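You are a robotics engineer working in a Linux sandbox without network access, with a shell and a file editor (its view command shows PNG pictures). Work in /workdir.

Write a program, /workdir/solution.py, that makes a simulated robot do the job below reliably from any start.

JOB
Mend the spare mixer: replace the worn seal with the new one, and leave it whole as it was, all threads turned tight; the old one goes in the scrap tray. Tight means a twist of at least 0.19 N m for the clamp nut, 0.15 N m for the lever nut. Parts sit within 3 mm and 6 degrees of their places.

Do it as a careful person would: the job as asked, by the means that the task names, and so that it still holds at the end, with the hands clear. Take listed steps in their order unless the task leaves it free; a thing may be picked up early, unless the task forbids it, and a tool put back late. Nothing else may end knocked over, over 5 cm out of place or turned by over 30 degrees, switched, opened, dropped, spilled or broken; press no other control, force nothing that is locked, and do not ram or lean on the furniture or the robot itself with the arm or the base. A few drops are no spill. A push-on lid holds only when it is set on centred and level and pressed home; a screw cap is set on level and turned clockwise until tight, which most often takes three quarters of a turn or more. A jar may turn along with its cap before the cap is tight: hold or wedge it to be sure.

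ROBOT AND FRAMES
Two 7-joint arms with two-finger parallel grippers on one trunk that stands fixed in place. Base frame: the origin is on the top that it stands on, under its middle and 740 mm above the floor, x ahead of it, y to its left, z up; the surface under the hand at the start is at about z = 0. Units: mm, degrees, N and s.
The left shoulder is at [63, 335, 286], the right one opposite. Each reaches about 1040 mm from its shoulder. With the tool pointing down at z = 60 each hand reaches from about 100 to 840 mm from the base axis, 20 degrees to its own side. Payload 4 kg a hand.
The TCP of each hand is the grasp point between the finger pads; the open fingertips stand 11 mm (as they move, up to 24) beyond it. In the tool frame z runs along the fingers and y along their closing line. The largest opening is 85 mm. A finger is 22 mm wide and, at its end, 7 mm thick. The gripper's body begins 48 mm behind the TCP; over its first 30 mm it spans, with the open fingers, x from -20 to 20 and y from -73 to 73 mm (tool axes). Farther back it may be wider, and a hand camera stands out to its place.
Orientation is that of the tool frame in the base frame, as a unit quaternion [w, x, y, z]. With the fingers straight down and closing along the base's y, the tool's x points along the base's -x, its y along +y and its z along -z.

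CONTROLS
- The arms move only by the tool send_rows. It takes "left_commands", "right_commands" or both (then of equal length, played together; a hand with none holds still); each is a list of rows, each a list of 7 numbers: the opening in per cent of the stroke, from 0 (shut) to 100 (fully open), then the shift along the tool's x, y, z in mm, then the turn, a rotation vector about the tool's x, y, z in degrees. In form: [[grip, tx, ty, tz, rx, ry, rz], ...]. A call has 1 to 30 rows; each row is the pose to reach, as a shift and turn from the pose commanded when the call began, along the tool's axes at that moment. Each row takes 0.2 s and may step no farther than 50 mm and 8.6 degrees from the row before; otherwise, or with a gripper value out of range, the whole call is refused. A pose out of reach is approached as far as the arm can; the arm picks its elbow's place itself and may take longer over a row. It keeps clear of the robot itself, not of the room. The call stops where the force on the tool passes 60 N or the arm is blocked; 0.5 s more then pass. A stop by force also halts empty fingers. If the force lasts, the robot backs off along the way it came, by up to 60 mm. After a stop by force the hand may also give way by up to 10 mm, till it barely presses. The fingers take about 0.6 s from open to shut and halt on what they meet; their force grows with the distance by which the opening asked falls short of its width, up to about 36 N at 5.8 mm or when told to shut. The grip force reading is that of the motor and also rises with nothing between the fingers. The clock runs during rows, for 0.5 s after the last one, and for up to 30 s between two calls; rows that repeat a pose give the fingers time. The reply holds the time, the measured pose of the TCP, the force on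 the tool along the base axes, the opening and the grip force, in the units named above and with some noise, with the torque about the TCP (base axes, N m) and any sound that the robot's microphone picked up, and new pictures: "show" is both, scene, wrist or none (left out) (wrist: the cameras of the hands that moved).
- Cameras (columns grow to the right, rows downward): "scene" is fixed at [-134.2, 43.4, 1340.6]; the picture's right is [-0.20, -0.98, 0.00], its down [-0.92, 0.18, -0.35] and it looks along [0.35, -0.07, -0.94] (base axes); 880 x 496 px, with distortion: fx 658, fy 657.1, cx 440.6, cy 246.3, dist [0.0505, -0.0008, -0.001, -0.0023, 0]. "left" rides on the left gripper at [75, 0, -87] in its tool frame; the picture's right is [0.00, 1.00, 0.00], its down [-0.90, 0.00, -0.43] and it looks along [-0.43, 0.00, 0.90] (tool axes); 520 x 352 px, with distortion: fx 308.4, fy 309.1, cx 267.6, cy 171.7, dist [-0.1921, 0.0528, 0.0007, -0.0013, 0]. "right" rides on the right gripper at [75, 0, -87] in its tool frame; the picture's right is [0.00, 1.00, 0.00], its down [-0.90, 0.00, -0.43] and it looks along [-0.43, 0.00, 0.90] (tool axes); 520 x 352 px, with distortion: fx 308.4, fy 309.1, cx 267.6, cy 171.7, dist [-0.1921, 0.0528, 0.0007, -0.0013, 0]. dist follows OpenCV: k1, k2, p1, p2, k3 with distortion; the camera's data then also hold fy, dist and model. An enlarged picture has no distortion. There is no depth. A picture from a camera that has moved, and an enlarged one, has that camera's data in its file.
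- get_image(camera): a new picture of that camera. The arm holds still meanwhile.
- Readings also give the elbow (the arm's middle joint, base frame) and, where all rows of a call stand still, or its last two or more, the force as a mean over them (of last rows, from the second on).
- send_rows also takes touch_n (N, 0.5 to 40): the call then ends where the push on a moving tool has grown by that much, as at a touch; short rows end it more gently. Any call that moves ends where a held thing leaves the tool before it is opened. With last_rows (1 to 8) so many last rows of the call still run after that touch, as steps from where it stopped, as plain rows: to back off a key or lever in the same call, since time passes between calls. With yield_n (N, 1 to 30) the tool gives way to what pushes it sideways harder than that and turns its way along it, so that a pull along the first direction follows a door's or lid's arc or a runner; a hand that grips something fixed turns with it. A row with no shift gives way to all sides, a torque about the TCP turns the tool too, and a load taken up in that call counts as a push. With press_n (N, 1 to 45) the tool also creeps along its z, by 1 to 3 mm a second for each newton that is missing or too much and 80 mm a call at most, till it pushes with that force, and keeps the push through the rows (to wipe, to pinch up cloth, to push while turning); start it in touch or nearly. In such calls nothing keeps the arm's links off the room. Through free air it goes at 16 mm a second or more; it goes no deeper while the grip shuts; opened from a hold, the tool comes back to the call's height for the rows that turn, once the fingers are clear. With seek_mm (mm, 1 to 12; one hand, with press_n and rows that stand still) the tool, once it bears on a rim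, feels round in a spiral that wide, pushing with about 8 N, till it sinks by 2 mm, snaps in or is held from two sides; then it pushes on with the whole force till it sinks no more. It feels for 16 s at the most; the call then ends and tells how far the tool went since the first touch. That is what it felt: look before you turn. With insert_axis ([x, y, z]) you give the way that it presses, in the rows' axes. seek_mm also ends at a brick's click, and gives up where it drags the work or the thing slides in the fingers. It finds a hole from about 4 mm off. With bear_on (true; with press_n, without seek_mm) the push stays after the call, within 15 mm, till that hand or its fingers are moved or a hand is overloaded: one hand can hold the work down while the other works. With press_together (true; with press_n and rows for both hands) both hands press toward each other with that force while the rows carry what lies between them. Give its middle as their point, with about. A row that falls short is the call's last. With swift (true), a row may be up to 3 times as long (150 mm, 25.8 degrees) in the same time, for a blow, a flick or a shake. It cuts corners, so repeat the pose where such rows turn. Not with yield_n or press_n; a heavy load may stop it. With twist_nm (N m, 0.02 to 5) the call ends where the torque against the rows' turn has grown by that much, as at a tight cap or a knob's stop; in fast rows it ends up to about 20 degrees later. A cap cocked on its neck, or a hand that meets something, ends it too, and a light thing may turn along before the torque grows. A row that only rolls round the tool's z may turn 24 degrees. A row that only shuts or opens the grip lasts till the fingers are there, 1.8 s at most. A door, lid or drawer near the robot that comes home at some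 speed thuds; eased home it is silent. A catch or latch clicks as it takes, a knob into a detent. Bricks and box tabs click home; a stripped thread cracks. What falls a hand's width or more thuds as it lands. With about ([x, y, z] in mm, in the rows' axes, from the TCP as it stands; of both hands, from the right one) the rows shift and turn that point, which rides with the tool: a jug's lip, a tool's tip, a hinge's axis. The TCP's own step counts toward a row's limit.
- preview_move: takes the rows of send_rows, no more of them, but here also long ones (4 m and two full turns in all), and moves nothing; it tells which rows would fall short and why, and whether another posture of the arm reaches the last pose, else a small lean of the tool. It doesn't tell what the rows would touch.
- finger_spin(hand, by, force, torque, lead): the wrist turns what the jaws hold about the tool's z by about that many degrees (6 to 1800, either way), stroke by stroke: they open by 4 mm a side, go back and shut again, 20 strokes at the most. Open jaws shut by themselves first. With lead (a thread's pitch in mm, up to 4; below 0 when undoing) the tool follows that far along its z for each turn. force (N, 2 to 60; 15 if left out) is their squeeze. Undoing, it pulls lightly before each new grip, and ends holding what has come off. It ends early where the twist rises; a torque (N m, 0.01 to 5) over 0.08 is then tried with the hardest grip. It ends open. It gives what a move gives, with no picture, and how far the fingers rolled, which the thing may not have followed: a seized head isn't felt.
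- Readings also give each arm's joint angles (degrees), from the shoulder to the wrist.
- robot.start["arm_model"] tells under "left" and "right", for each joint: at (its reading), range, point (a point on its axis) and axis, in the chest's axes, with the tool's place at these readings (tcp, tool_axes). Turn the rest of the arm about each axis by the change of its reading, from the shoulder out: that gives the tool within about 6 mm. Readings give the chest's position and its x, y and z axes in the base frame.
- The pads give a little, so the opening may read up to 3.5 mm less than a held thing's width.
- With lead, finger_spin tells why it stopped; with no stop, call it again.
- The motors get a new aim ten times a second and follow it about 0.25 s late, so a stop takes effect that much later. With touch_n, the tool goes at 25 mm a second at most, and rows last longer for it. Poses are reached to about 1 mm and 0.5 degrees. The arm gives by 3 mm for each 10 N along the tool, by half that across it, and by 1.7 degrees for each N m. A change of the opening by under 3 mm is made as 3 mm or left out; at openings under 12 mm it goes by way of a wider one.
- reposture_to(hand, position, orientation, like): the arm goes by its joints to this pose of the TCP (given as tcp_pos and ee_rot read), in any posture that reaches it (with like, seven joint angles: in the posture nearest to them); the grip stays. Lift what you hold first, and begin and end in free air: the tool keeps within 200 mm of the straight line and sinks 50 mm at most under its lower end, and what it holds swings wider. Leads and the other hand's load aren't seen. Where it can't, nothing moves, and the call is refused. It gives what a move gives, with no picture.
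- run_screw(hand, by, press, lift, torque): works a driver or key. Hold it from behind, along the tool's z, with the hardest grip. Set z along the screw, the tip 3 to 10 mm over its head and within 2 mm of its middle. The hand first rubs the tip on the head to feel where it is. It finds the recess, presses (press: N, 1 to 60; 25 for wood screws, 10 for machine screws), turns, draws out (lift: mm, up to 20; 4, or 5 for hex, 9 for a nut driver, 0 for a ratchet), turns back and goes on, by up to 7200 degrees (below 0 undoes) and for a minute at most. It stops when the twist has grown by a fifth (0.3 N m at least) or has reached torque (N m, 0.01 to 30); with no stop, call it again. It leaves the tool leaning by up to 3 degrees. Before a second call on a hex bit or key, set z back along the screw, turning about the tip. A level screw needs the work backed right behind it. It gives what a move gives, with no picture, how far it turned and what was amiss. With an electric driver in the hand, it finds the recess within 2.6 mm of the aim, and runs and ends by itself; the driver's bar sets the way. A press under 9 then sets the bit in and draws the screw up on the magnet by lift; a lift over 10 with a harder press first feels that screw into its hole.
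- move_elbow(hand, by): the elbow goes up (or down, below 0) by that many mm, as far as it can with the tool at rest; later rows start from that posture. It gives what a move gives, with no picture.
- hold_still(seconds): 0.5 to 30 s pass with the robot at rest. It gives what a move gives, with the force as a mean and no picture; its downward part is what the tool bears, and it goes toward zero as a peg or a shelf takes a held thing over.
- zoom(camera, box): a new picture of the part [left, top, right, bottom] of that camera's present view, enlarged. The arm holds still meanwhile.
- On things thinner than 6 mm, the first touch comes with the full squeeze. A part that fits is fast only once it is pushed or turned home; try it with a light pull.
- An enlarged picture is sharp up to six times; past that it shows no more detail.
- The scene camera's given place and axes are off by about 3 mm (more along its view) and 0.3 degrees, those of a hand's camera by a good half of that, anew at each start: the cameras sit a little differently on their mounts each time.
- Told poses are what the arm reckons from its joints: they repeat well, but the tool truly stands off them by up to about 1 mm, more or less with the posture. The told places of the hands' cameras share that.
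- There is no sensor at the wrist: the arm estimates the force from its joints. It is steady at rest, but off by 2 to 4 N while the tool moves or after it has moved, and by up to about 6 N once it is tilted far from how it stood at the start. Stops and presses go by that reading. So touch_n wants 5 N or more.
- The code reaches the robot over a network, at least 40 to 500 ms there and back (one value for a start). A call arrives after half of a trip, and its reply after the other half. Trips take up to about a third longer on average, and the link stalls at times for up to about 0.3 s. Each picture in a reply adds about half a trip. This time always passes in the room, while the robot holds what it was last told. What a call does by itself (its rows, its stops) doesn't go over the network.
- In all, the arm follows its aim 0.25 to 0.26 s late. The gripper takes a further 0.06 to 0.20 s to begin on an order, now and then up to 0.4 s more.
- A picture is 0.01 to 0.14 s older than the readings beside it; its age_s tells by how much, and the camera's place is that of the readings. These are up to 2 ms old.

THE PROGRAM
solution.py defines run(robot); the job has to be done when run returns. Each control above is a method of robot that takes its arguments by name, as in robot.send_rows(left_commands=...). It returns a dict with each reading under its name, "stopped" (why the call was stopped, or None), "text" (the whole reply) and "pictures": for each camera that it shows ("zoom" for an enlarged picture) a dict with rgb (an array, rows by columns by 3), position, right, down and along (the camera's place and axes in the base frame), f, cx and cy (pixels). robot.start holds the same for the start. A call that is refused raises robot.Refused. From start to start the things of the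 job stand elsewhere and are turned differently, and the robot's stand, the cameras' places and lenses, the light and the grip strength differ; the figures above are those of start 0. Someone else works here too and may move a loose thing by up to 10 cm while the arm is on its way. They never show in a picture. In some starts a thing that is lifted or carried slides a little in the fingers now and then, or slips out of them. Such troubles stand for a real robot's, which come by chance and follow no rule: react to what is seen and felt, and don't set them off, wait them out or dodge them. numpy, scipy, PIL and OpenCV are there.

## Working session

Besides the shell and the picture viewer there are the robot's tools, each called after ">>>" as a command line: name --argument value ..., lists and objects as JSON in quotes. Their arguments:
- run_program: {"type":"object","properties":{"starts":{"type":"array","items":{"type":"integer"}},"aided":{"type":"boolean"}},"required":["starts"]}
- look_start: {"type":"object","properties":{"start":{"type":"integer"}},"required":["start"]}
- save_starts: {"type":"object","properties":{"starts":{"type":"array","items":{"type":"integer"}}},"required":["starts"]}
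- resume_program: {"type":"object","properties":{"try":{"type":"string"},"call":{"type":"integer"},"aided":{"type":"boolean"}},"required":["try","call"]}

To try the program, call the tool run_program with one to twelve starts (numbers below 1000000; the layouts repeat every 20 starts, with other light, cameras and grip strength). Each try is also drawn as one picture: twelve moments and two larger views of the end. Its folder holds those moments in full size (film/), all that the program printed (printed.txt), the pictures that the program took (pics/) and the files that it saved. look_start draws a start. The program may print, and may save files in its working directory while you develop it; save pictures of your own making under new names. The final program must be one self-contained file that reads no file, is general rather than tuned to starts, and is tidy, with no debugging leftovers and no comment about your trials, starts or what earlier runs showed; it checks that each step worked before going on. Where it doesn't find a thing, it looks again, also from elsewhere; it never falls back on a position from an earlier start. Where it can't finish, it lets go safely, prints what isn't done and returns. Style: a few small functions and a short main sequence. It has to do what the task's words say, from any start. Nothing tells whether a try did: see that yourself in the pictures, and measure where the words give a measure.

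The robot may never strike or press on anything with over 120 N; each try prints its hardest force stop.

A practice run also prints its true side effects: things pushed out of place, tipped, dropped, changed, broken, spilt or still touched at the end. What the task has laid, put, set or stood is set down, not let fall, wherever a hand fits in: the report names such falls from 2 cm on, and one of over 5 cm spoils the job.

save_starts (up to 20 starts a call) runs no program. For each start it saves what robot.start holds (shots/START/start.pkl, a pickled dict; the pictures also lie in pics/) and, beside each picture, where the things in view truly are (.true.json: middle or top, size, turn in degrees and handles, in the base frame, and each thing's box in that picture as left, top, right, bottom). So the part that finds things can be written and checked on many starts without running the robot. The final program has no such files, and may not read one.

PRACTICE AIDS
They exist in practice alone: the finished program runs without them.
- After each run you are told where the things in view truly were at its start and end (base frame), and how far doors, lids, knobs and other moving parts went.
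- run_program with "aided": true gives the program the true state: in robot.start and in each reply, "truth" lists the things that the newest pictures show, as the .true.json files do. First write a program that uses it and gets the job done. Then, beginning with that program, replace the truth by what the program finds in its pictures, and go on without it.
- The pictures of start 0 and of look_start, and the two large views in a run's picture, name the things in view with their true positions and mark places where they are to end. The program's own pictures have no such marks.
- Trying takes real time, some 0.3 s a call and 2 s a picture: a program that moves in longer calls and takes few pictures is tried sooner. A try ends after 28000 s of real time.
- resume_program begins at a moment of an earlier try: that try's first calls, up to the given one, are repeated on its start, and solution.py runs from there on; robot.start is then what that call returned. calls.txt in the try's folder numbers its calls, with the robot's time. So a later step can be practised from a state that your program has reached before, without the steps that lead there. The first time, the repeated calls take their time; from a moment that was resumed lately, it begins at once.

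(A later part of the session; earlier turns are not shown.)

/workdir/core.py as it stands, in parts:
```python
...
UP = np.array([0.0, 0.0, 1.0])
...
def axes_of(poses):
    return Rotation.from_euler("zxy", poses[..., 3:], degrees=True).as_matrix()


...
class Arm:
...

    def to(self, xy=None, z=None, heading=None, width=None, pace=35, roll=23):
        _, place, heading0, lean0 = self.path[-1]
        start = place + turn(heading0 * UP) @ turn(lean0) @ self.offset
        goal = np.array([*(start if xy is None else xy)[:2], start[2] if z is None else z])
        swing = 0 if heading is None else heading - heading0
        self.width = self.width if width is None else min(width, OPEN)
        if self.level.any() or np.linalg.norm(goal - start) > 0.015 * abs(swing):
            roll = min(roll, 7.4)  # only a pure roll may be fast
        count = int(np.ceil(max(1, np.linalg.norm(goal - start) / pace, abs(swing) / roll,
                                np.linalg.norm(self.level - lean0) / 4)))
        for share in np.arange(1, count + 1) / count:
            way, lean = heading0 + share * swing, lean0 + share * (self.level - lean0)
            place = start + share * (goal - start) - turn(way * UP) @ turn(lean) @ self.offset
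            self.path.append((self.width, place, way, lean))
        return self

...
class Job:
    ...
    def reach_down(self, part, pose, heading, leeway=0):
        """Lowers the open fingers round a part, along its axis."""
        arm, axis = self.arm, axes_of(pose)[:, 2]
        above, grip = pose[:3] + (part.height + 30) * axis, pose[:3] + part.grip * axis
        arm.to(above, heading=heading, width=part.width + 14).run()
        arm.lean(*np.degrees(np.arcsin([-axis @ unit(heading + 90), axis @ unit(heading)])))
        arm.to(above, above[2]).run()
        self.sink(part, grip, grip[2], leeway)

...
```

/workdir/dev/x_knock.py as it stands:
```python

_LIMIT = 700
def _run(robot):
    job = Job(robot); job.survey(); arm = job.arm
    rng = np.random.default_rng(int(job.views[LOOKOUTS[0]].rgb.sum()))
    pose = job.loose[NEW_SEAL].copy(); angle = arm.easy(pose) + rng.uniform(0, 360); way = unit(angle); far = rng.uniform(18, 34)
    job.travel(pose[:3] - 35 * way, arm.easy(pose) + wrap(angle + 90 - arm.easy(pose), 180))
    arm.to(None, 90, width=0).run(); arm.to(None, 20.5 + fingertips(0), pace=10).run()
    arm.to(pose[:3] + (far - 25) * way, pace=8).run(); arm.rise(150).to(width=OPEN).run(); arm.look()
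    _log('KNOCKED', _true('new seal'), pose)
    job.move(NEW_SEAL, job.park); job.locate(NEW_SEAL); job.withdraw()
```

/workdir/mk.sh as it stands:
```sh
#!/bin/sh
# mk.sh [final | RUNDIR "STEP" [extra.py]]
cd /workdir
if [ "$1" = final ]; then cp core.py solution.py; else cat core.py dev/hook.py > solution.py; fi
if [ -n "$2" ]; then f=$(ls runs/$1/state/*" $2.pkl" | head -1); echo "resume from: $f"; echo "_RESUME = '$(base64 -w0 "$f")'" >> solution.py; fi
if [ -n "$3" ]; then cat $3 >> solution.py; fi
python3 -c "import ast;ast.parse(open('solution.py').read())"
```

```bash
cd /workdir; python3 - <<'E'
s=open('core.py').read()
s=s.replace('''    def to(self, xy=None, z=None, heading=None, width=None, pace=35, roll=23):
''','''    def approach(self, place, axis):
        """The direction nearest to an axis from which the hand gets to a place without folding the elbow shut."""
        for share in (1, 0.8, 0.6, 0.4, 0.2, 0):
            way = share * axis + (1 - share) * UP
            if np.linalg.norm(place + 330 * way - self.shoulder) > 260:
                break
        return way / np.linalg.norm(way)

    def to(self, xy=None, z=None, heading=None, width=None, pace=35, roll=23):
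''',1)
s=s.replace('''        arm, axis = self.arm, axes_of(pose)[:, 2]
        above, grip = pose[:3] + (part.height + 30) * axis, pose[:3] + part.grip * axis
''','''        arm, axis = self.arm, self.arm.approach(pose[:3], axes_of(pose)[:, 2])
        above, grip = pose[:3] + (part.height + 30) * axis, pose[:3] + part.grip * axis
''',1)
open('core.py','w').write(s)
E
diff dev/core_047.py core.py; ./mk.sh "" "" dev/x_knock.py
```

```text
490a491,498
>     def approach(self, place, axis):
>         """The direction nearest to an axis from which the hand gets to a place without folding the elbow shut."""
>         for share in (1, 0.8, 0.6, 0.4, 0.2, 0):
>             way = share * axis + (1 - share) * UP
>             if np.linalg.norm(place + 330 * way - self.shoulder) > 260:
>                 break
>         return way / np.linalg.norm(way)
> 
854c862
<         arm, axis = self.arm, axes_of(pose)[:, 2]
---
>         arm, axis = self.arm, self.arm.approach(pose[:3], axes_of(pose)[:, 2])
1044,1045c1052,1053
<         arm = self.arm
<         if arm.place[2] > part.rest + 2 or apart(arm.place, aim) > 5:
---
>         arm, leeway = self.arm, 1.3 if part.pitch else 5.5 if part in (COVER, LEVER) else 2.5
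>         if arm.place[2] > part.rest + min(leeway, 2) or apart(arm.place, aim) > 5:
1047c1055
<         return arm.place[2] < part.rest + 2.5 + 3 * (part in (COVER, LEVER)) and apart(arm.place, aim) < 7
---
>         return arm.place[2] < part.rest + leeway and apart(arm.place, aim) < 7
1229c1237
<         for _ in range(8):
---
>         for attempt in range(8):
1239a1248,1249
>                 if attempt % 2:  # its pose may be misjudged, so it is sought afresh
>                     self.loose.pop(part, None)
```

>>> run_program --starts '[9,15]' --aided true

```text
start 9: the program ran to its end; ended at 195 s after 92 calls; force stops 0; side effects: none; picture: runs/049_start9/film.png
truly, at the start (base frame, mm): new seal middle [306.0, 39.0, 22.0], turned -108.0 degrees; mixer lever middle [346.0, -120.0, 162.0], turned -90.0 degrees; chrome cover middle [379.0, -120.0, 111.0], turned -90.0 degrees; lever nut middle [379.0, -120.0, 174.0], turned -90.0 degrees; scrap tray top [448.0, 125.0, 4.0], turned -105.0 degrees; scrap tray middle [448.0, 125.0, 13.0], turned -105.0 degrees; seal stand middle [306.0, 39.0, 9.0], turned 72.0 degrees
truly, at the end (base frame, mm): new seal middle [419.0, 7.0, 4.0], turned -119.0 degrees; mixer lever middle [346.0, -120.0, 162.0], turned -90.0 degrees; chrome cover middle [379.0, -120.0, 111.0], turned -90.0 degrees; lever nut middle [379.0, -120.0, 174.0], turned -90.0 degrees; scrap tray top [448.0, 125.0, 4.0], turned -105.0 degrees; spare mixer leaflet middle [636.0, -148.0, 133.0], turned -88.0 degrees; scrap tray middle [448.0, 125.0, 13.0], turned -105.0 degrees; seal stand middle [305.0, 41.0, 9.0], turned 72.0 degrees; cherry jar middle [294.0, -475.0, 35.0], turned -90.0 degrees; preserving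 rack middle [389.0, -640.0, 15.0], turned -90.0 degrees; yellow plum jar middle [384.0, -470.0, 35.0], turned -90.0 degrees; cherry jar middle [299.0, -385.0, 35.0], turned -90.0 degrees; glass lid middle [409.0, -290.0, 7.0], turned -90.0 degrees; yellow plum jar middle [389.0, -380.0, 35.0], turned -90.0 degrees; glass lid middle [474.0, -475.0, 7.0], turned -90.0 degrees; glass lid middle [319.0, -295.0, 7.0], turned -90.0 degrees

start 15: the program ran to its end; ended at 184 s after 87 calls; force stops 0; side effects: none; picture: runs/049_start15/film.png
truly, at the start (base frame, mm): new seal middle [280.0, 62.0, 22.0], turned -126.0 degrees; mixer lever middle [346.0, -120.0, 162.0], turned -90.0 degrees; chrome cover middle [379.0, -120.0, 111.0], turned -90.0 degrees; lever nut middle [379.0, -120.0, 174.0], turned -90.0 degrees; scrap tray top [441.0, 117.0, 4.0], turned -108.0 degrees; yellow plum jar middle [389.0, -380.0, 35.0], turned -90.0 degrees; cherry jar middle [299.0, -385.0, 35.0], turned -90.0 degrees; glass lid middle [409.0, -290.0, 7.0], turned -90.0 degrees; glass lid middle [319.0, -295.0, 7.0], turned -90.0 degrees; yellow plum jar middle [384.0, -470.0, 35.0], turned -90.0 degrees; glass lid middle [479.0, -380.0, 7.0], turned -90.0 degrees; scrap tray middle [441.0, 117.0, 13.0], turned -108.0 degrees; cherry jar middle [294.0, -475.0, 35.0], turned -90.0 degrees; seal stand middle [280.0, 62.0, 9.0], turned 54.0 degrees; spare mixer leaflet middle [639.0, -133.0, 133.0], turned -89.0 degrees; glass lid middle [474.0, -475.0, 7.0], turned -90.0 degrees
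truly, at the end (base frame, mm): new seal middle [251.0, -19.0, 4.0], turned -177.0 degrees; mixer lever middle [346.0, -120.0, 162.0], turned -90.0 degrees; chrome cover middle [379.0, -120.0, 111.0], turned -90.0 degrees; lever nut middle [379.0, -120.0, 174.0], turned -90.0 degrees; scrap tray top [441.0, 117.0, 4.0], turned -108.0 degrees; seal stand middle [280.0, 61.0, 9.0], turned 54.0 degrees; cherry jar middle [294.0, -475.0, 35.0], turned -90.0 degrees; preserving rack middle [389.0, -640.0, 15.0], turned -90.0 degrees; yellow plum jar middle [384.0, -470.0, 35.0], turned -90.0 degrees; scrap tray middle [441.0, 117.0, 13.0], turned -108.0 degrees; glass lid middle [319.0, -295.0, 7.0], turned -90.0 degrees; cherry jar middle [299.0, -385.0, 35.0], turned -90.0 degrees; glass lid middle [409.0, -290.0, 7.0], turned -90.0 degrees; yellow plum jar middle [389.0, -380.0, 35.0], turned -90.0 degrees; glass lid middle [474.0, -475.0, 7.0], turned -90.0 degrees; spare mixer leaflet middle [639.0, -133.0, 133.0], turned -89.0 degrees
```

```bash
cd /workdir; for s in 9 15; do grep -E "SAY|KNOCKED|STOP" runs/049_start$s/log.txt | cut -c1-200; done; cp core.py dev/core_050.py; ./mk.sh final; cmp core.py solution.py; awk 'length>120' solution.py | wc -l; python3 -m pyflakes solution.py 2>&1 | head; grep -nE "open\(|pickle|truth|_log|start [0-9]" solution.py; (cd dev && timeout 200 python3 mock.py 1 2>&1 | tail -3)
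```

```text
KNOCKED [294.   57.   14.5 167.   24. ] [305.9  40.5  18.  162.4   0.    0. ]
SAY new seal: the new seal was not found again
[85] t=183.5 set_down l {'touch_n': 7} p=[420.5, 5.0, 25.6] F=[0.5, 1.8, 3.7] Mz=0.04 w=33.2 gf=37.4 j=[52, 49, 14, 89, -8, 50, 33] STOP stopped in row 20 (left hand): the force on the tool changed by
[86] t=184.7 set_down l {'touch_n': 7} p=[420.4, 5.3, 25.6] F=[0.2, -0.1, 2.8] Mz=0.07 w=33.2 gf=37.5 j=[52, 49, 13, 89, -8, 50, 33] STOP stopped in row 2 (left hand): the force on the tool changed by
KNOCKED [304.   47.    8.5 144.   33. ] [280.2  62.1  18.  144.    0.    0. ]
SAY new seal: the fingers did not get the new seal
SAY new seal: the fingers did not get the new seal
[80] t=171.3 set_down l {'touch_n': 7} p=[249.2, -19.0, 26.0] F=[0.2, 1.0, 1.1] Mz=-0.04 w=33.5 gf=34.1 j=[54, 38, -14, 118, 30, 24, 7] STOP stopped in row 20 (left hand): the force on the tool change
[81] t=172.6 set_down l {'touch_n': 7} p=[249.4, -19.4, 26.0] F=[-0.2, 0.3, 0.7] Mz=-0.01 w=33.5 gf=34.1 j=[54, 38, -14, 118, 30, 24, 7] STOP stopped in row 3 (left hand): the force on the tool change
0
python3.13: No module named pyflakes
```

```bash
cd /workdir; cat dev/mkrec.py; ls runs/048_start9/state runs/048_start15/state; cat dev/mock.py | head -40
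```

```text
"""mkrec.py RUN:STATE ... : solution.py that resumes a recovery from any of these states"""
import sys,base64,pickle,zlib,glob
src=open('core.py').read()+open('dev/hook.py').read()
states={}
for a in sys.argv[1:]:
    d,n=a.split(':'); f=glob.glob(f'runs/{d}/state/{int(n):03d} recover*.pkl')[0]; raw=open(f,'rb').read()
    states[pickle.loads(zlib.decompress(raw))['t']]=base64.b64encode(raw).decode()
src+=f'\n_STATES = {states!r}\n'+'''
def _run(robot):
    global _LIMIT
    job = Job(robot); _S['job'] = job; st = _S.pop('resume'); _restore(job, st); _LIMIT = _S['t'] + 450
    part = _parts()[st['key'][8:]]
    job.move(part, job.park); job.left.look(); job.withdraw()
_run1 = run
def run(robot):
    global _RESUME
    _RESUME = _STATES[min(_STATES, key=lambda t: abs(t - robot.start['time_s']))]
    _run1(robot)
'''
open('solution.py','w').write(src)
runs/048_start15/state:
000 survey.pkl
033 move new seal park.pkl
047 recover new seal.pkl
073 recover new seal.pkl
103 recover new seal.pkl
130 recover new seal.pkl

runs/048_start9/state:
000 survey.pkl
033 move new seal park.pkl
044 recover new seal.pkl
071 recover new seal.pkl
090 recover new seal.pkl
109 recover new seal.pkl
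128 recover new seal.pkl
147 recover new seal.pkl
166 recover new seal.pkl
"""smoke test: ideal robot, vision stubbed. python3 mock.py [seed]"""
import sys,os,pickle,runpy,glob,numpy as np
from scipy.spatial.transform import Rotation as R
os.makedirs('/tmp/mock',exist_ok=True);os.chdir('/tmp/mock');os.system('rm -rf log.txt rec state')
G=runpy.run_path('/workdir/solution.py');G=G['run'].__globals__
rng=np.random.default_rng(int(sys.argv[1]) if len(sys.argv)>1 else 0)
start=pickle.load(open(sorted(glob.glob('/workdir/shots/0/start.pkl'))[0],'rb'))
def frames():
    f=sys._getframe()
    while f: yield f; f=f.f_back
def ctx(name): return next((f for f in frames() if f.f_code.co_name==name),None)
class Refused(Exception): pass
class Robot:
    Refused=Refused
    def __init__(s):
        s.start=start;s.w={'left':85,'right':85};s.t=0
        s.p={h:np.array(start[h+'_tcp_pos'],float) for h in s.w};s.R={h:R.from_quat(np.roll(start[h+'_ee_rot'],-1)) for h in s.w}
    def reply(s,stopped=None,text='',**k):
        r=dict(stopped=stopped,text=text,time_s=round(s.t,1),**k)
        for h in s.w: r.update({h+'_tcp_pos':s.p[h].round(1).tolist(),h+'_ee_rot':np.roll(s.R[h].as_quat(),1).tolist(),h+'_opening':s.w[h],h+'_ft_force':[0,0,0],h+'_moment':[0,0,0],h+'_finger_force':0,h+'_joint angles':[0,20,0,0,0,60,0]})
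        return r
    def send_rows(s,left_commands=None,right_commands=None,show=None,**k):
        h='left' if left_commands else 'right';rows=np.array(left_commands or right_commands,float);assert 1<=len(rows)<=30
        last=np.zeros(7)
        for row in rows:
            d=np.linalg.norm(row[1:4]-last[1:4]);a=np.degrees((R.from_rotvec(row[4:],degrees=True)*R.from_rotvec(last[4:],degrees=True).inv()).magnitude())
            assert 0<=row[0]<=100.001 and d<=50 and (a<=8.6 or a<=24 and abs(row[4:6]-last[4:6]).max()<1e-6),(row,last);last=row
        s.p[h]=s.p[h]+s.R[h].apply(last[1:4]);s.R[h]=s.R[h]*R.from_rotvec(last[4:],degrees=True);s.t+=0.2*len(rows)+0.6
        f=ctx('close_on');s.w[h]=last[0]*0.85 or (f.f_locals['part'].width-1 if f else s.w[h])
        return s.reply(text='heard: snap' if ctx('press_home') else '')
    def reposture_to(s,hand,position,orientation,like):
        s.p[hand]=np.array(position);s.R[hand]=R.from_quat(np.roll(orientation,-1));s.t+=5;return s.reply()
    def finger_spin(s,**k): return s.reply('torque asked')
    def get_image(s,camera): return s.reply(pictures={camera:start['pictures'][camera]})
    def zoom(s,camera,box): return s.reply(pictures={'zoom':start['pictures'][camera]})
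def find(self,part,guess,reach,tries=3):
    pose=np.array(guess,float);sc=0.8
    if ctx('survey') and reach[0]>100: pose[:2]={'mixer':(279,-120),'new seal':(215,46),'scrap tray':(349,111)}[part.name]
    if ctx('survey') and part.name=='lever': pose[3]=180
    if ctx('sight_on_table'): sc=rng.uniform(0.3,0.75 if part.fallen else 0.85);pose[3]=rng.uniform(-180,180)
```

```bash
cd /workdir; python3 dev/mkrec.py 048_start9:44 048_start15:47
```

```text
(no output)
```

>>> resume_program --try "048_start9" --call 44 --aided true

```text
start 9: the program ran to its end; ended at 184 s after 37 calls; force stops 0; side effects: none; picture: runs/050_start9/film.png
truly, at the start (base frame, mm): new seal middle [306.0, 39.0, 22.0], turned -108.0 degrees; mixer lever middle [346.0, -120.0, 162.0], turned -90.0 degrees; chrome cover middle [379.0, -120.0, 111.0], turned -90.0 degrees; lever nut middle [379.0, -120.0, 174.0], turned -90.0 degrees; scrap tray top [448.0, 125.0, 4.0], turned -105.0 degrees; scrap tray middle [448.0, 125.0, 13.0], turned -105.0 degrees; seal stand middle [306.0, 39.0, 9.0], turned 72.0 degrees
truly, at the end (base frame, mm): new seal middle [419.0, 8.0, 4.0], turned -164.0 degrees; mixer lever middle [346.0, -120.0, 162.0], turned -90.0 degrees; chrome cover middle [379.0, -120.0, 111.0], turned -90.0 degrees; lever nut middle [379.0, -120.0, 174.0], turned -90.0 degrees; scrap tray top [448.0, 125.0, 4.0], turned -105.0 degrees; scrap tray middle [448.0, 125.0, 13.0], turned -105.0 degrees; seal stand middle [303.0, 41.0, 9.0], turned 72.0 degrees; spare mixer leaflet middle [636.0, -148.0, 133.0], turned -88.0 degrees; cherry jar middle [294.0, -475.0, 35.0], turned -90.0 degrees; preserving rack middle [389.0, -640.0, 15.0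], turned -90.0 degrees; yellow plum jar middle [384.0, -470.0, 35.0], turned -90.0 degrees; cherry jar middle [299.0, -385.0, 35.0], turned -90.0 degrees; glass lid middle [409.0, -290.0, 7.0], turned -90.0 degrees; yellow plum jar middle [389.0, -380.0, 35.0], turned -90.0 degrees; glass lid middle [474.0, -475.0, 7.0], turned -90.0 degrees; glass lid middle [319.0, -295.0, 7.0], turned -90.0 degrees
```

>>> resume_program --try "048_start15" --call 47 --aided true

```text
start 15: the program ran to its end; ended at 261 s after 66 calls; force stops 0; side effects: none; picture: runs/051_start15/film.png
truly, at the start (base frame, mm): new seal middle [280.0, 62.0, 22.0], turned -126.0 degrees; mixer lever middle [346.0, -120.0, 162.0], turned -90.0 degrees; chrome cover middle [379.0, -120.0, 111.0], turned -90.0 degrees; lever nut middle [379.0, -120.0, 174.0], turned -90.0 degrees; scrap tray top [441.0, 117.0, 4.0], turned -108.0 degrees; yellow plum jar middle [389.0, -380.0, 35.0], turned -90.0 degrees; cherry jar middle [299.0, -385.0, 35.0], turned -90.0 degrees; glass lid middle [409.0, -290.0, 7.0], turned -90.0 degrees; glass lid middle [319.0, -295.0, 7.0], turned -90.0 degrees; yellow plum jar middle [384.0, -470.0, 35.0], turned -90.0 degrees; glass lid middle [479.0, -380.0, 7.0], turned -90.0 degrees; scrap tray middle [441.0, 117.0, 13.0], turned -108.0 degrees; cherry jar middle [294.0, -475.0, 35.0], turned -90.0 degrees; seal stand middle [280.0, 62.0, 9.0], turned 54.0 degrees; spare mixer leaflet middle [639.0, -133.0, 133.0], turned -89.0 degrees; glass lid middle [474.0, -475.0, 7.0], turned -90.0 degrees
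truly, at the end (base frame, mm): new seal middle [249.0, -21.0, 4.0], turned 154.0 degrees; mixer lever middle [346.0, -120.0, 162.0], turned -90.0 degrees; chrome cover middle [379.0, -120.0, 111.0], turned -90.0 degrees; lever nut middle [379.0, -120.0, 174.0], turned -90.0 degrees; seal stand middle [279.0, 60.0, 9.0], turned 56.0 degrees; cherry jar middle [294.0, -475.0, 35.0], turned -90.0 degrees; preserving rack middle [389.0, -640.0, 15.0], turned -90.0 degrees; yellow plum jar middle [384.0, -470.0, 35.0], turned -90.0 degrees; scrap tray middle [441.0, 117.0, 13.0], turned -108.0 degrees; cherry jar middle [299.0, -385.0, 35.0], turned -90.0 degrees; glass lid middle [319.0, -295.0, 7.0], turned -90.0 degrees; yellow plum jar middle [389.0, -380.0, 35.0], turned -90.0 degrees; glass lid middle [474.0, -475.0, 7.0], turned -90.0 degrees; glass lid middle [409.0, -290.0, 7.0], turned -90.0 degrees
```

```bash
cd /workdir; ./mk.sh final; ls -d runs/05*; for d in runs/05*; do grep -E "SAY|==|STOP|FIND.*(pick|measure)" $d/log.txt | cut -c1-200; echo; done
```

```text
runs/050_start9
runs/051_start15
== move new seal park t=91.9 call=44
== recover new seal t=91.9 call=44
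== sight_on_table new seal t=91.9 call=44
== sight_on_table new seal t=107.8 call=54
== pick new seal t=118.0 call=60
  FIND 67 pick new seal [0.82, 0.81, 0.21] [279.3  52.2  10.7 -14.8 -10.8 -32.8] err=[2.3 0.2 2.2] 3.2 tilt=33.0 0.3s
== park new seal t=163.1 call=72
  FIND 75 measure_hold new seal [0.76, 0.76, 0.28] [ -3.6   0.6 -26.4  -4.3   3.1 -10.9] err=[ 0.6  2.6 -0.5] -1.1 tilt=11.0 0.3s
  FIND 75 measure_hold new seal [0.87, 0.87, 0.31] [ -3.5   0.4 -26.2  -4.    2.4 -10.9] err=[ 0.5  2.5 -0.3] -0.8 tilt=11.0 0.3s
  FIND 75 measure_hold new seal [0.88, 0.88, 0.86] [ -2.3   0.4 -24.8  -4.3   2.5 -11.6] err=[0.9 1.4 1.1] -1.1 tilt=11.0 0.3s
  FIND 75 measure_hold new seal [0.86, 0.86, 0.31] [ -1.    0.4 -23.1  -4.2   2.4 -12.4] err=[1.4 0.1 2.8] -1.0 tilt=11.0 0.3s
[77] t=176.7 set_down l {'touch_n': 7} p=[422.6, 3.9, 26.8] F=[0.3, 0.5, 3.9] Mz=0.04 w=33.5 gf=37.2 j=[48, 50, 8, 84, -4, 56, 30] STOP stopped in row 20 (left hand): the force on the tool changed by 
[78] t=177.9 set_down l {'touch_n': 7} p=[422.9, 3.9, 26.7] F=[1.0, 0.3, 2.3] Mz=0.13 w=33.5 gf=37.2 j=[48, 50, 8, 84, -4, 56, 30] STOP stopped in row 3 (left hand): the force on the tool changed by a

== move new seal park t=103.7 call=47
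== recover new seal t=103.7 call=47
== sight_on_table new seal t=103.7 call=47
== sight_on_table new seal t=122.6 call=57
== pick new seal t=133.9 call=63
  FIND 70 pick new seal [0.9, 0.23, 0.2] [253.9  71.4  10.2 -31.6 -18.9 -28. ] err=[ 0.9 -1.6  1.7] 4.4 tilt=33.0 0.4s
== park new seal t=179.0 call=75
  FIND 78 measure_hold new seal [0.28, 0.25, 0.23] [ -2.1  -0.7 -25.8 -24.3  -2.9 -14.9] err=[-1.1  0.7 -1.4] -5.3 tilt=26.0 0.3s
  FIND 78 measure_hold new seal [0.27, 0.27, 0.27] [ -0.8  -1.1 -24.8 -19.1  -4.6 -14.8] err=[-0.6 -0.6 -0.3] -0.1 tilt=26.0 0.3s
  FIND 78 measure_hold new seal [0.27, 0.27, 0.25] [  0.7  -1.1 -22.5 -19.9  -3.5 -13. ] err=[ 0.4 -1.8  2. ] -1.0 tilt=26.0 0.3s
  FIND 78 measure_hold new seal [0.25, 0.24, 0.23] [ -3.1  -1.1 -25.7 -13.7  -3.5 -15. ] err=[-2.   1.1 -1.2] 5.3 tilt=26.0 0.3s
  FIND 78 measure_hold new seal [0.6, 0.59, 0.59] [ -1.2  -0.9 -25.7 -22.6  -4.9 -23.7] err=[-0.7 -0.2 -1.2] -3.7 tilt=26.0 0.3s
  FIND 78 measure_hold new seal [0.58, 0.56, 0.56] [  0.5  -1.  -23.3 -21.8  -4.9 -24.1] err=[ 0.3 -1.5  1.2] -2.8 tilt=26.0 0.3s
  FIND 78 measure_hold new seal [0.55, 0.54, 0.53] [ -0.1  -0.5 -24.6 -21.5  -4.9 -25.1] err=[ 0.3 -0.7 -0.1] -2.6 tilt=26.0 0.3s
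  FIND 78 measure_hold new seal [0.55, 0.54, 0.53] [  0.6  -0.6 -23.8 -19.   -4.9 -25.6] err=[ 0.7 -1.4  0.7] -0.1 tilt=26.0 0.3s
[80] t=193.7 set_down l {'touch_n': 7} p=[356.8, 10.3, 76.0] F=[-0.4, 0.2, 0.8] Mz=0.07 w=33.5 gf=33.1 j=[67, 52, 32, 82, -18, 75, 16] STOP stopped in row 10 (left hand): the force on the tool changed
[81] t=195.3 set_down l {'touch_n': 7} p=[357.7, 9.8, 67.9] F=[-0.5, -1.0, 2.6] Mz=0.04 w=33.5 gf=33.4 j=[67, 52, 32, 82, -18, 74, 16] STOP stopped in row 4 (left hand): the force on the tool changed 
[82] t=196.7 set_down l {'touch_n': 7} p=[357.5, 8.3, 66.0] F=[-0.5, 0.0, 1.8] Mz=0.02 w=33.5 gf=33.5 j=[67, 52, 31, 83, -18, 73, 16] STOP stopped in row 3 (left hand): the force on the tool changed b
[83] t=198.2 set_down l {'touch_n': 7} p=[359.7, 7.6, 63.7] F=[0.4, -0.7, 3.6] Mz=0.14 w=33.5 gf=33.1 j=[66, 52, 31, 83, -18, 72, 16] STOP stopped in row 3 (left hand): the force on the tool changed b
[84] t=199.5 set_down l {'touch_n': 7} p=[360.6, 7.1, 62.1] F=[0.3, -0.3, 1.2] Mz=0.12 w=33.5 gf=33.5 j=[66, 51, 31, 83, -19, 71, 17] STOP stopped in row 3 (left hand): the force on the tool changed b
[85] t=200.9 set_down l {'touch_n': 7} p=[361.7, 6.0, 59.7] F=[1.0, -0.8, 2.1] Mz=0.11 w=33.5 gf=33.1 j=[65, 51, 30, 84, -19, 70, 17] STOP stopped in row 3 (left hand): the force on the tool changed b
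SAY new seal: something is in the way of the new seal
== back_off new seal t=200.9 call=85
== park new seal t=204.7 call=86
  FIND 89 measure_hold new seal [0.34, 0.33, 0.31] [ -4.6   0.7 -27.5 -20.4  -4.1 -14.9] err=[ 2.4  4.6 -1.7] -1.4 tilt=7.0 0.3s
  FIND 89 measure_hold new seal [0.33, 0.33, 0.33] [ -2.9   0.6 -25.4 -19.2  -4.6 -15. ] err=[ 1.8  2.4 -0.3] -0.1 tilt=7.0 0.3s
  FIND 89 measure_hold new seal [0.32, 0.32, 0.31] [ -1.7   0.5 -23.9 -18.5  -4.8 -14.9] err=[1.3 0.8 0.8] 0.5 tilt=7.0 0.3s
  FIND 89 measure_hold new seal [0.28, 0.28, 0.28] [ -1.2  -1.4 -26.3 -32.6  -4.  -10.9] err=[-0.4  1.5 -1.8] -13.6 tilt=7.0 0.3s
  FIND 89 measure_hold new seal [0.59, 0.58, 0.56] [ -1.9   0.3 -25.7 -22.3  -4.9 -24.1] err=[ 1.4  1.6 -0.9] -3.3 tilt=7.0 0.4s
  FIND 89 measure_hold new seal [0.59, 0.58, 0.58] [ -1.1   0.4 -24.6 -17.7  -4.9 -24.8] err=[ 1.2  0.4 -0.1] 1.3 tilt=7.0 0.4s
  FIND 89 measure_hold new seal [0.59, 0.59, 0.55] [ -0.8   0.6 -24.5 -17.9  -4.9 -25.2] err=[ 1.3  0.1 -0.1] 1.1 tilt=7.0 0.3s
  FIND 89 measure_hold new seal [0.59, 0.59, 0.55] [ -0.4   0.6 -24.  -18.8  -4.9 -25.3] err=[ 1.2 -0.4  0.1] 0.2 tilt=7.0 0.5s
[91] t=218.9 set_down l {'touch_n': 7} p=[245.5, -30.4, 27.6] F=[-0.7, -0.3, 3.2] Mz=0.07 w=33.5 gf=33.0 j=[86, 50, 21, 94, 0, 57, 28] STOP stopped in row 20 (left hand): the force on the tool changed
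[92] t=220.2 set_down l {'touch_n': 7} p=[246.0, -30.4, 27.5] F=[-0.6, 0.1, 2.8] Mz=0.02 w=33.5 gf=33.4 j=[86, 50, 21, 94, 0, 57, 28] STOP stopped in row 2 (left hand): the force on the tool changed b
== pick new seal t=221.6 call=93
  FIND 100 pick new seal [0.89, 0.89, 0.89] [ 250.1  -20.3    0.  -116.8    0.     0. ] err=[ 1.1 -0.3 -0.5] 0.2 tilt=0.0 0.3s
== park new seal t=240.0 call=104
  FIND 107 measure_hold new seal [0.84, 0.84, 0.82] [ -2.    0.7 -25.5 -15.8  -0.4   1.2] err=[ 0.6  1.9 -2.2] -0.0 tilt=0.0 0.3s
  FIND 107 measure_hold new seal [0.89, 0.88, 0.87] [ -0.5   0.7 -23.5 -15.7  -0.4  -0.4] err=[ 0.4  0.4 -0.2] 0.1 tilt=0.0 0.3s
  FIND 107 measure_hold new seal [0.88, 0.87, 0.87] [  0.8   0.7 -22.  -15.7  -0.4  -1.4] err=[ 0.2 -0.8  1.3] 0.1 tilt=0.0 0.3s
  FIND 107 measure_hold new seal [0.82, 0.81, 0.81] [  0.7   0.6 -22.  -15.4  -0.9  -0.3] err=[ 0.1 -0.7  1.3] 0.4 tilt=0.0 0.3s
  FIND 107 measure_hold new seal [0.88] [ -0.8   0.7 -24.  -15.6  -0.4   0. ] err=[ 0.4  0.8 -0.7] 0.2 tilt=0.0 0.1s
[109] t=254.2 set_down l {'touch_n': 7} p=[249.1, -20.3, 23.8] F=[-0.1, -0.8, 1.9] Mz=0.09 w=33.1 gf=33.2 j=[71, 38, 13, 116, -17, 27, 54] STOP stopped in row 20 (left hand): the force on the tool cha
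[110] t=255.5 set_down l {'touch_n': 7} p=[249.2, -20.4, 23.8] F=[-0.6, -1.0, 0.8] Mz=0.08 w=33.1 gf=32.5 j=[70, 38, 12, 116, -17, 26, 54] STOP stopped in row 2 (left hand): the force on the tool chan
```

```bash
cd /workdir; cmp core.py solution.py && cmp core.py dev/core_050.py && md5sum solution.py
```

```text
7eea05c246fa69d7f27c819302590441  solution.py
```

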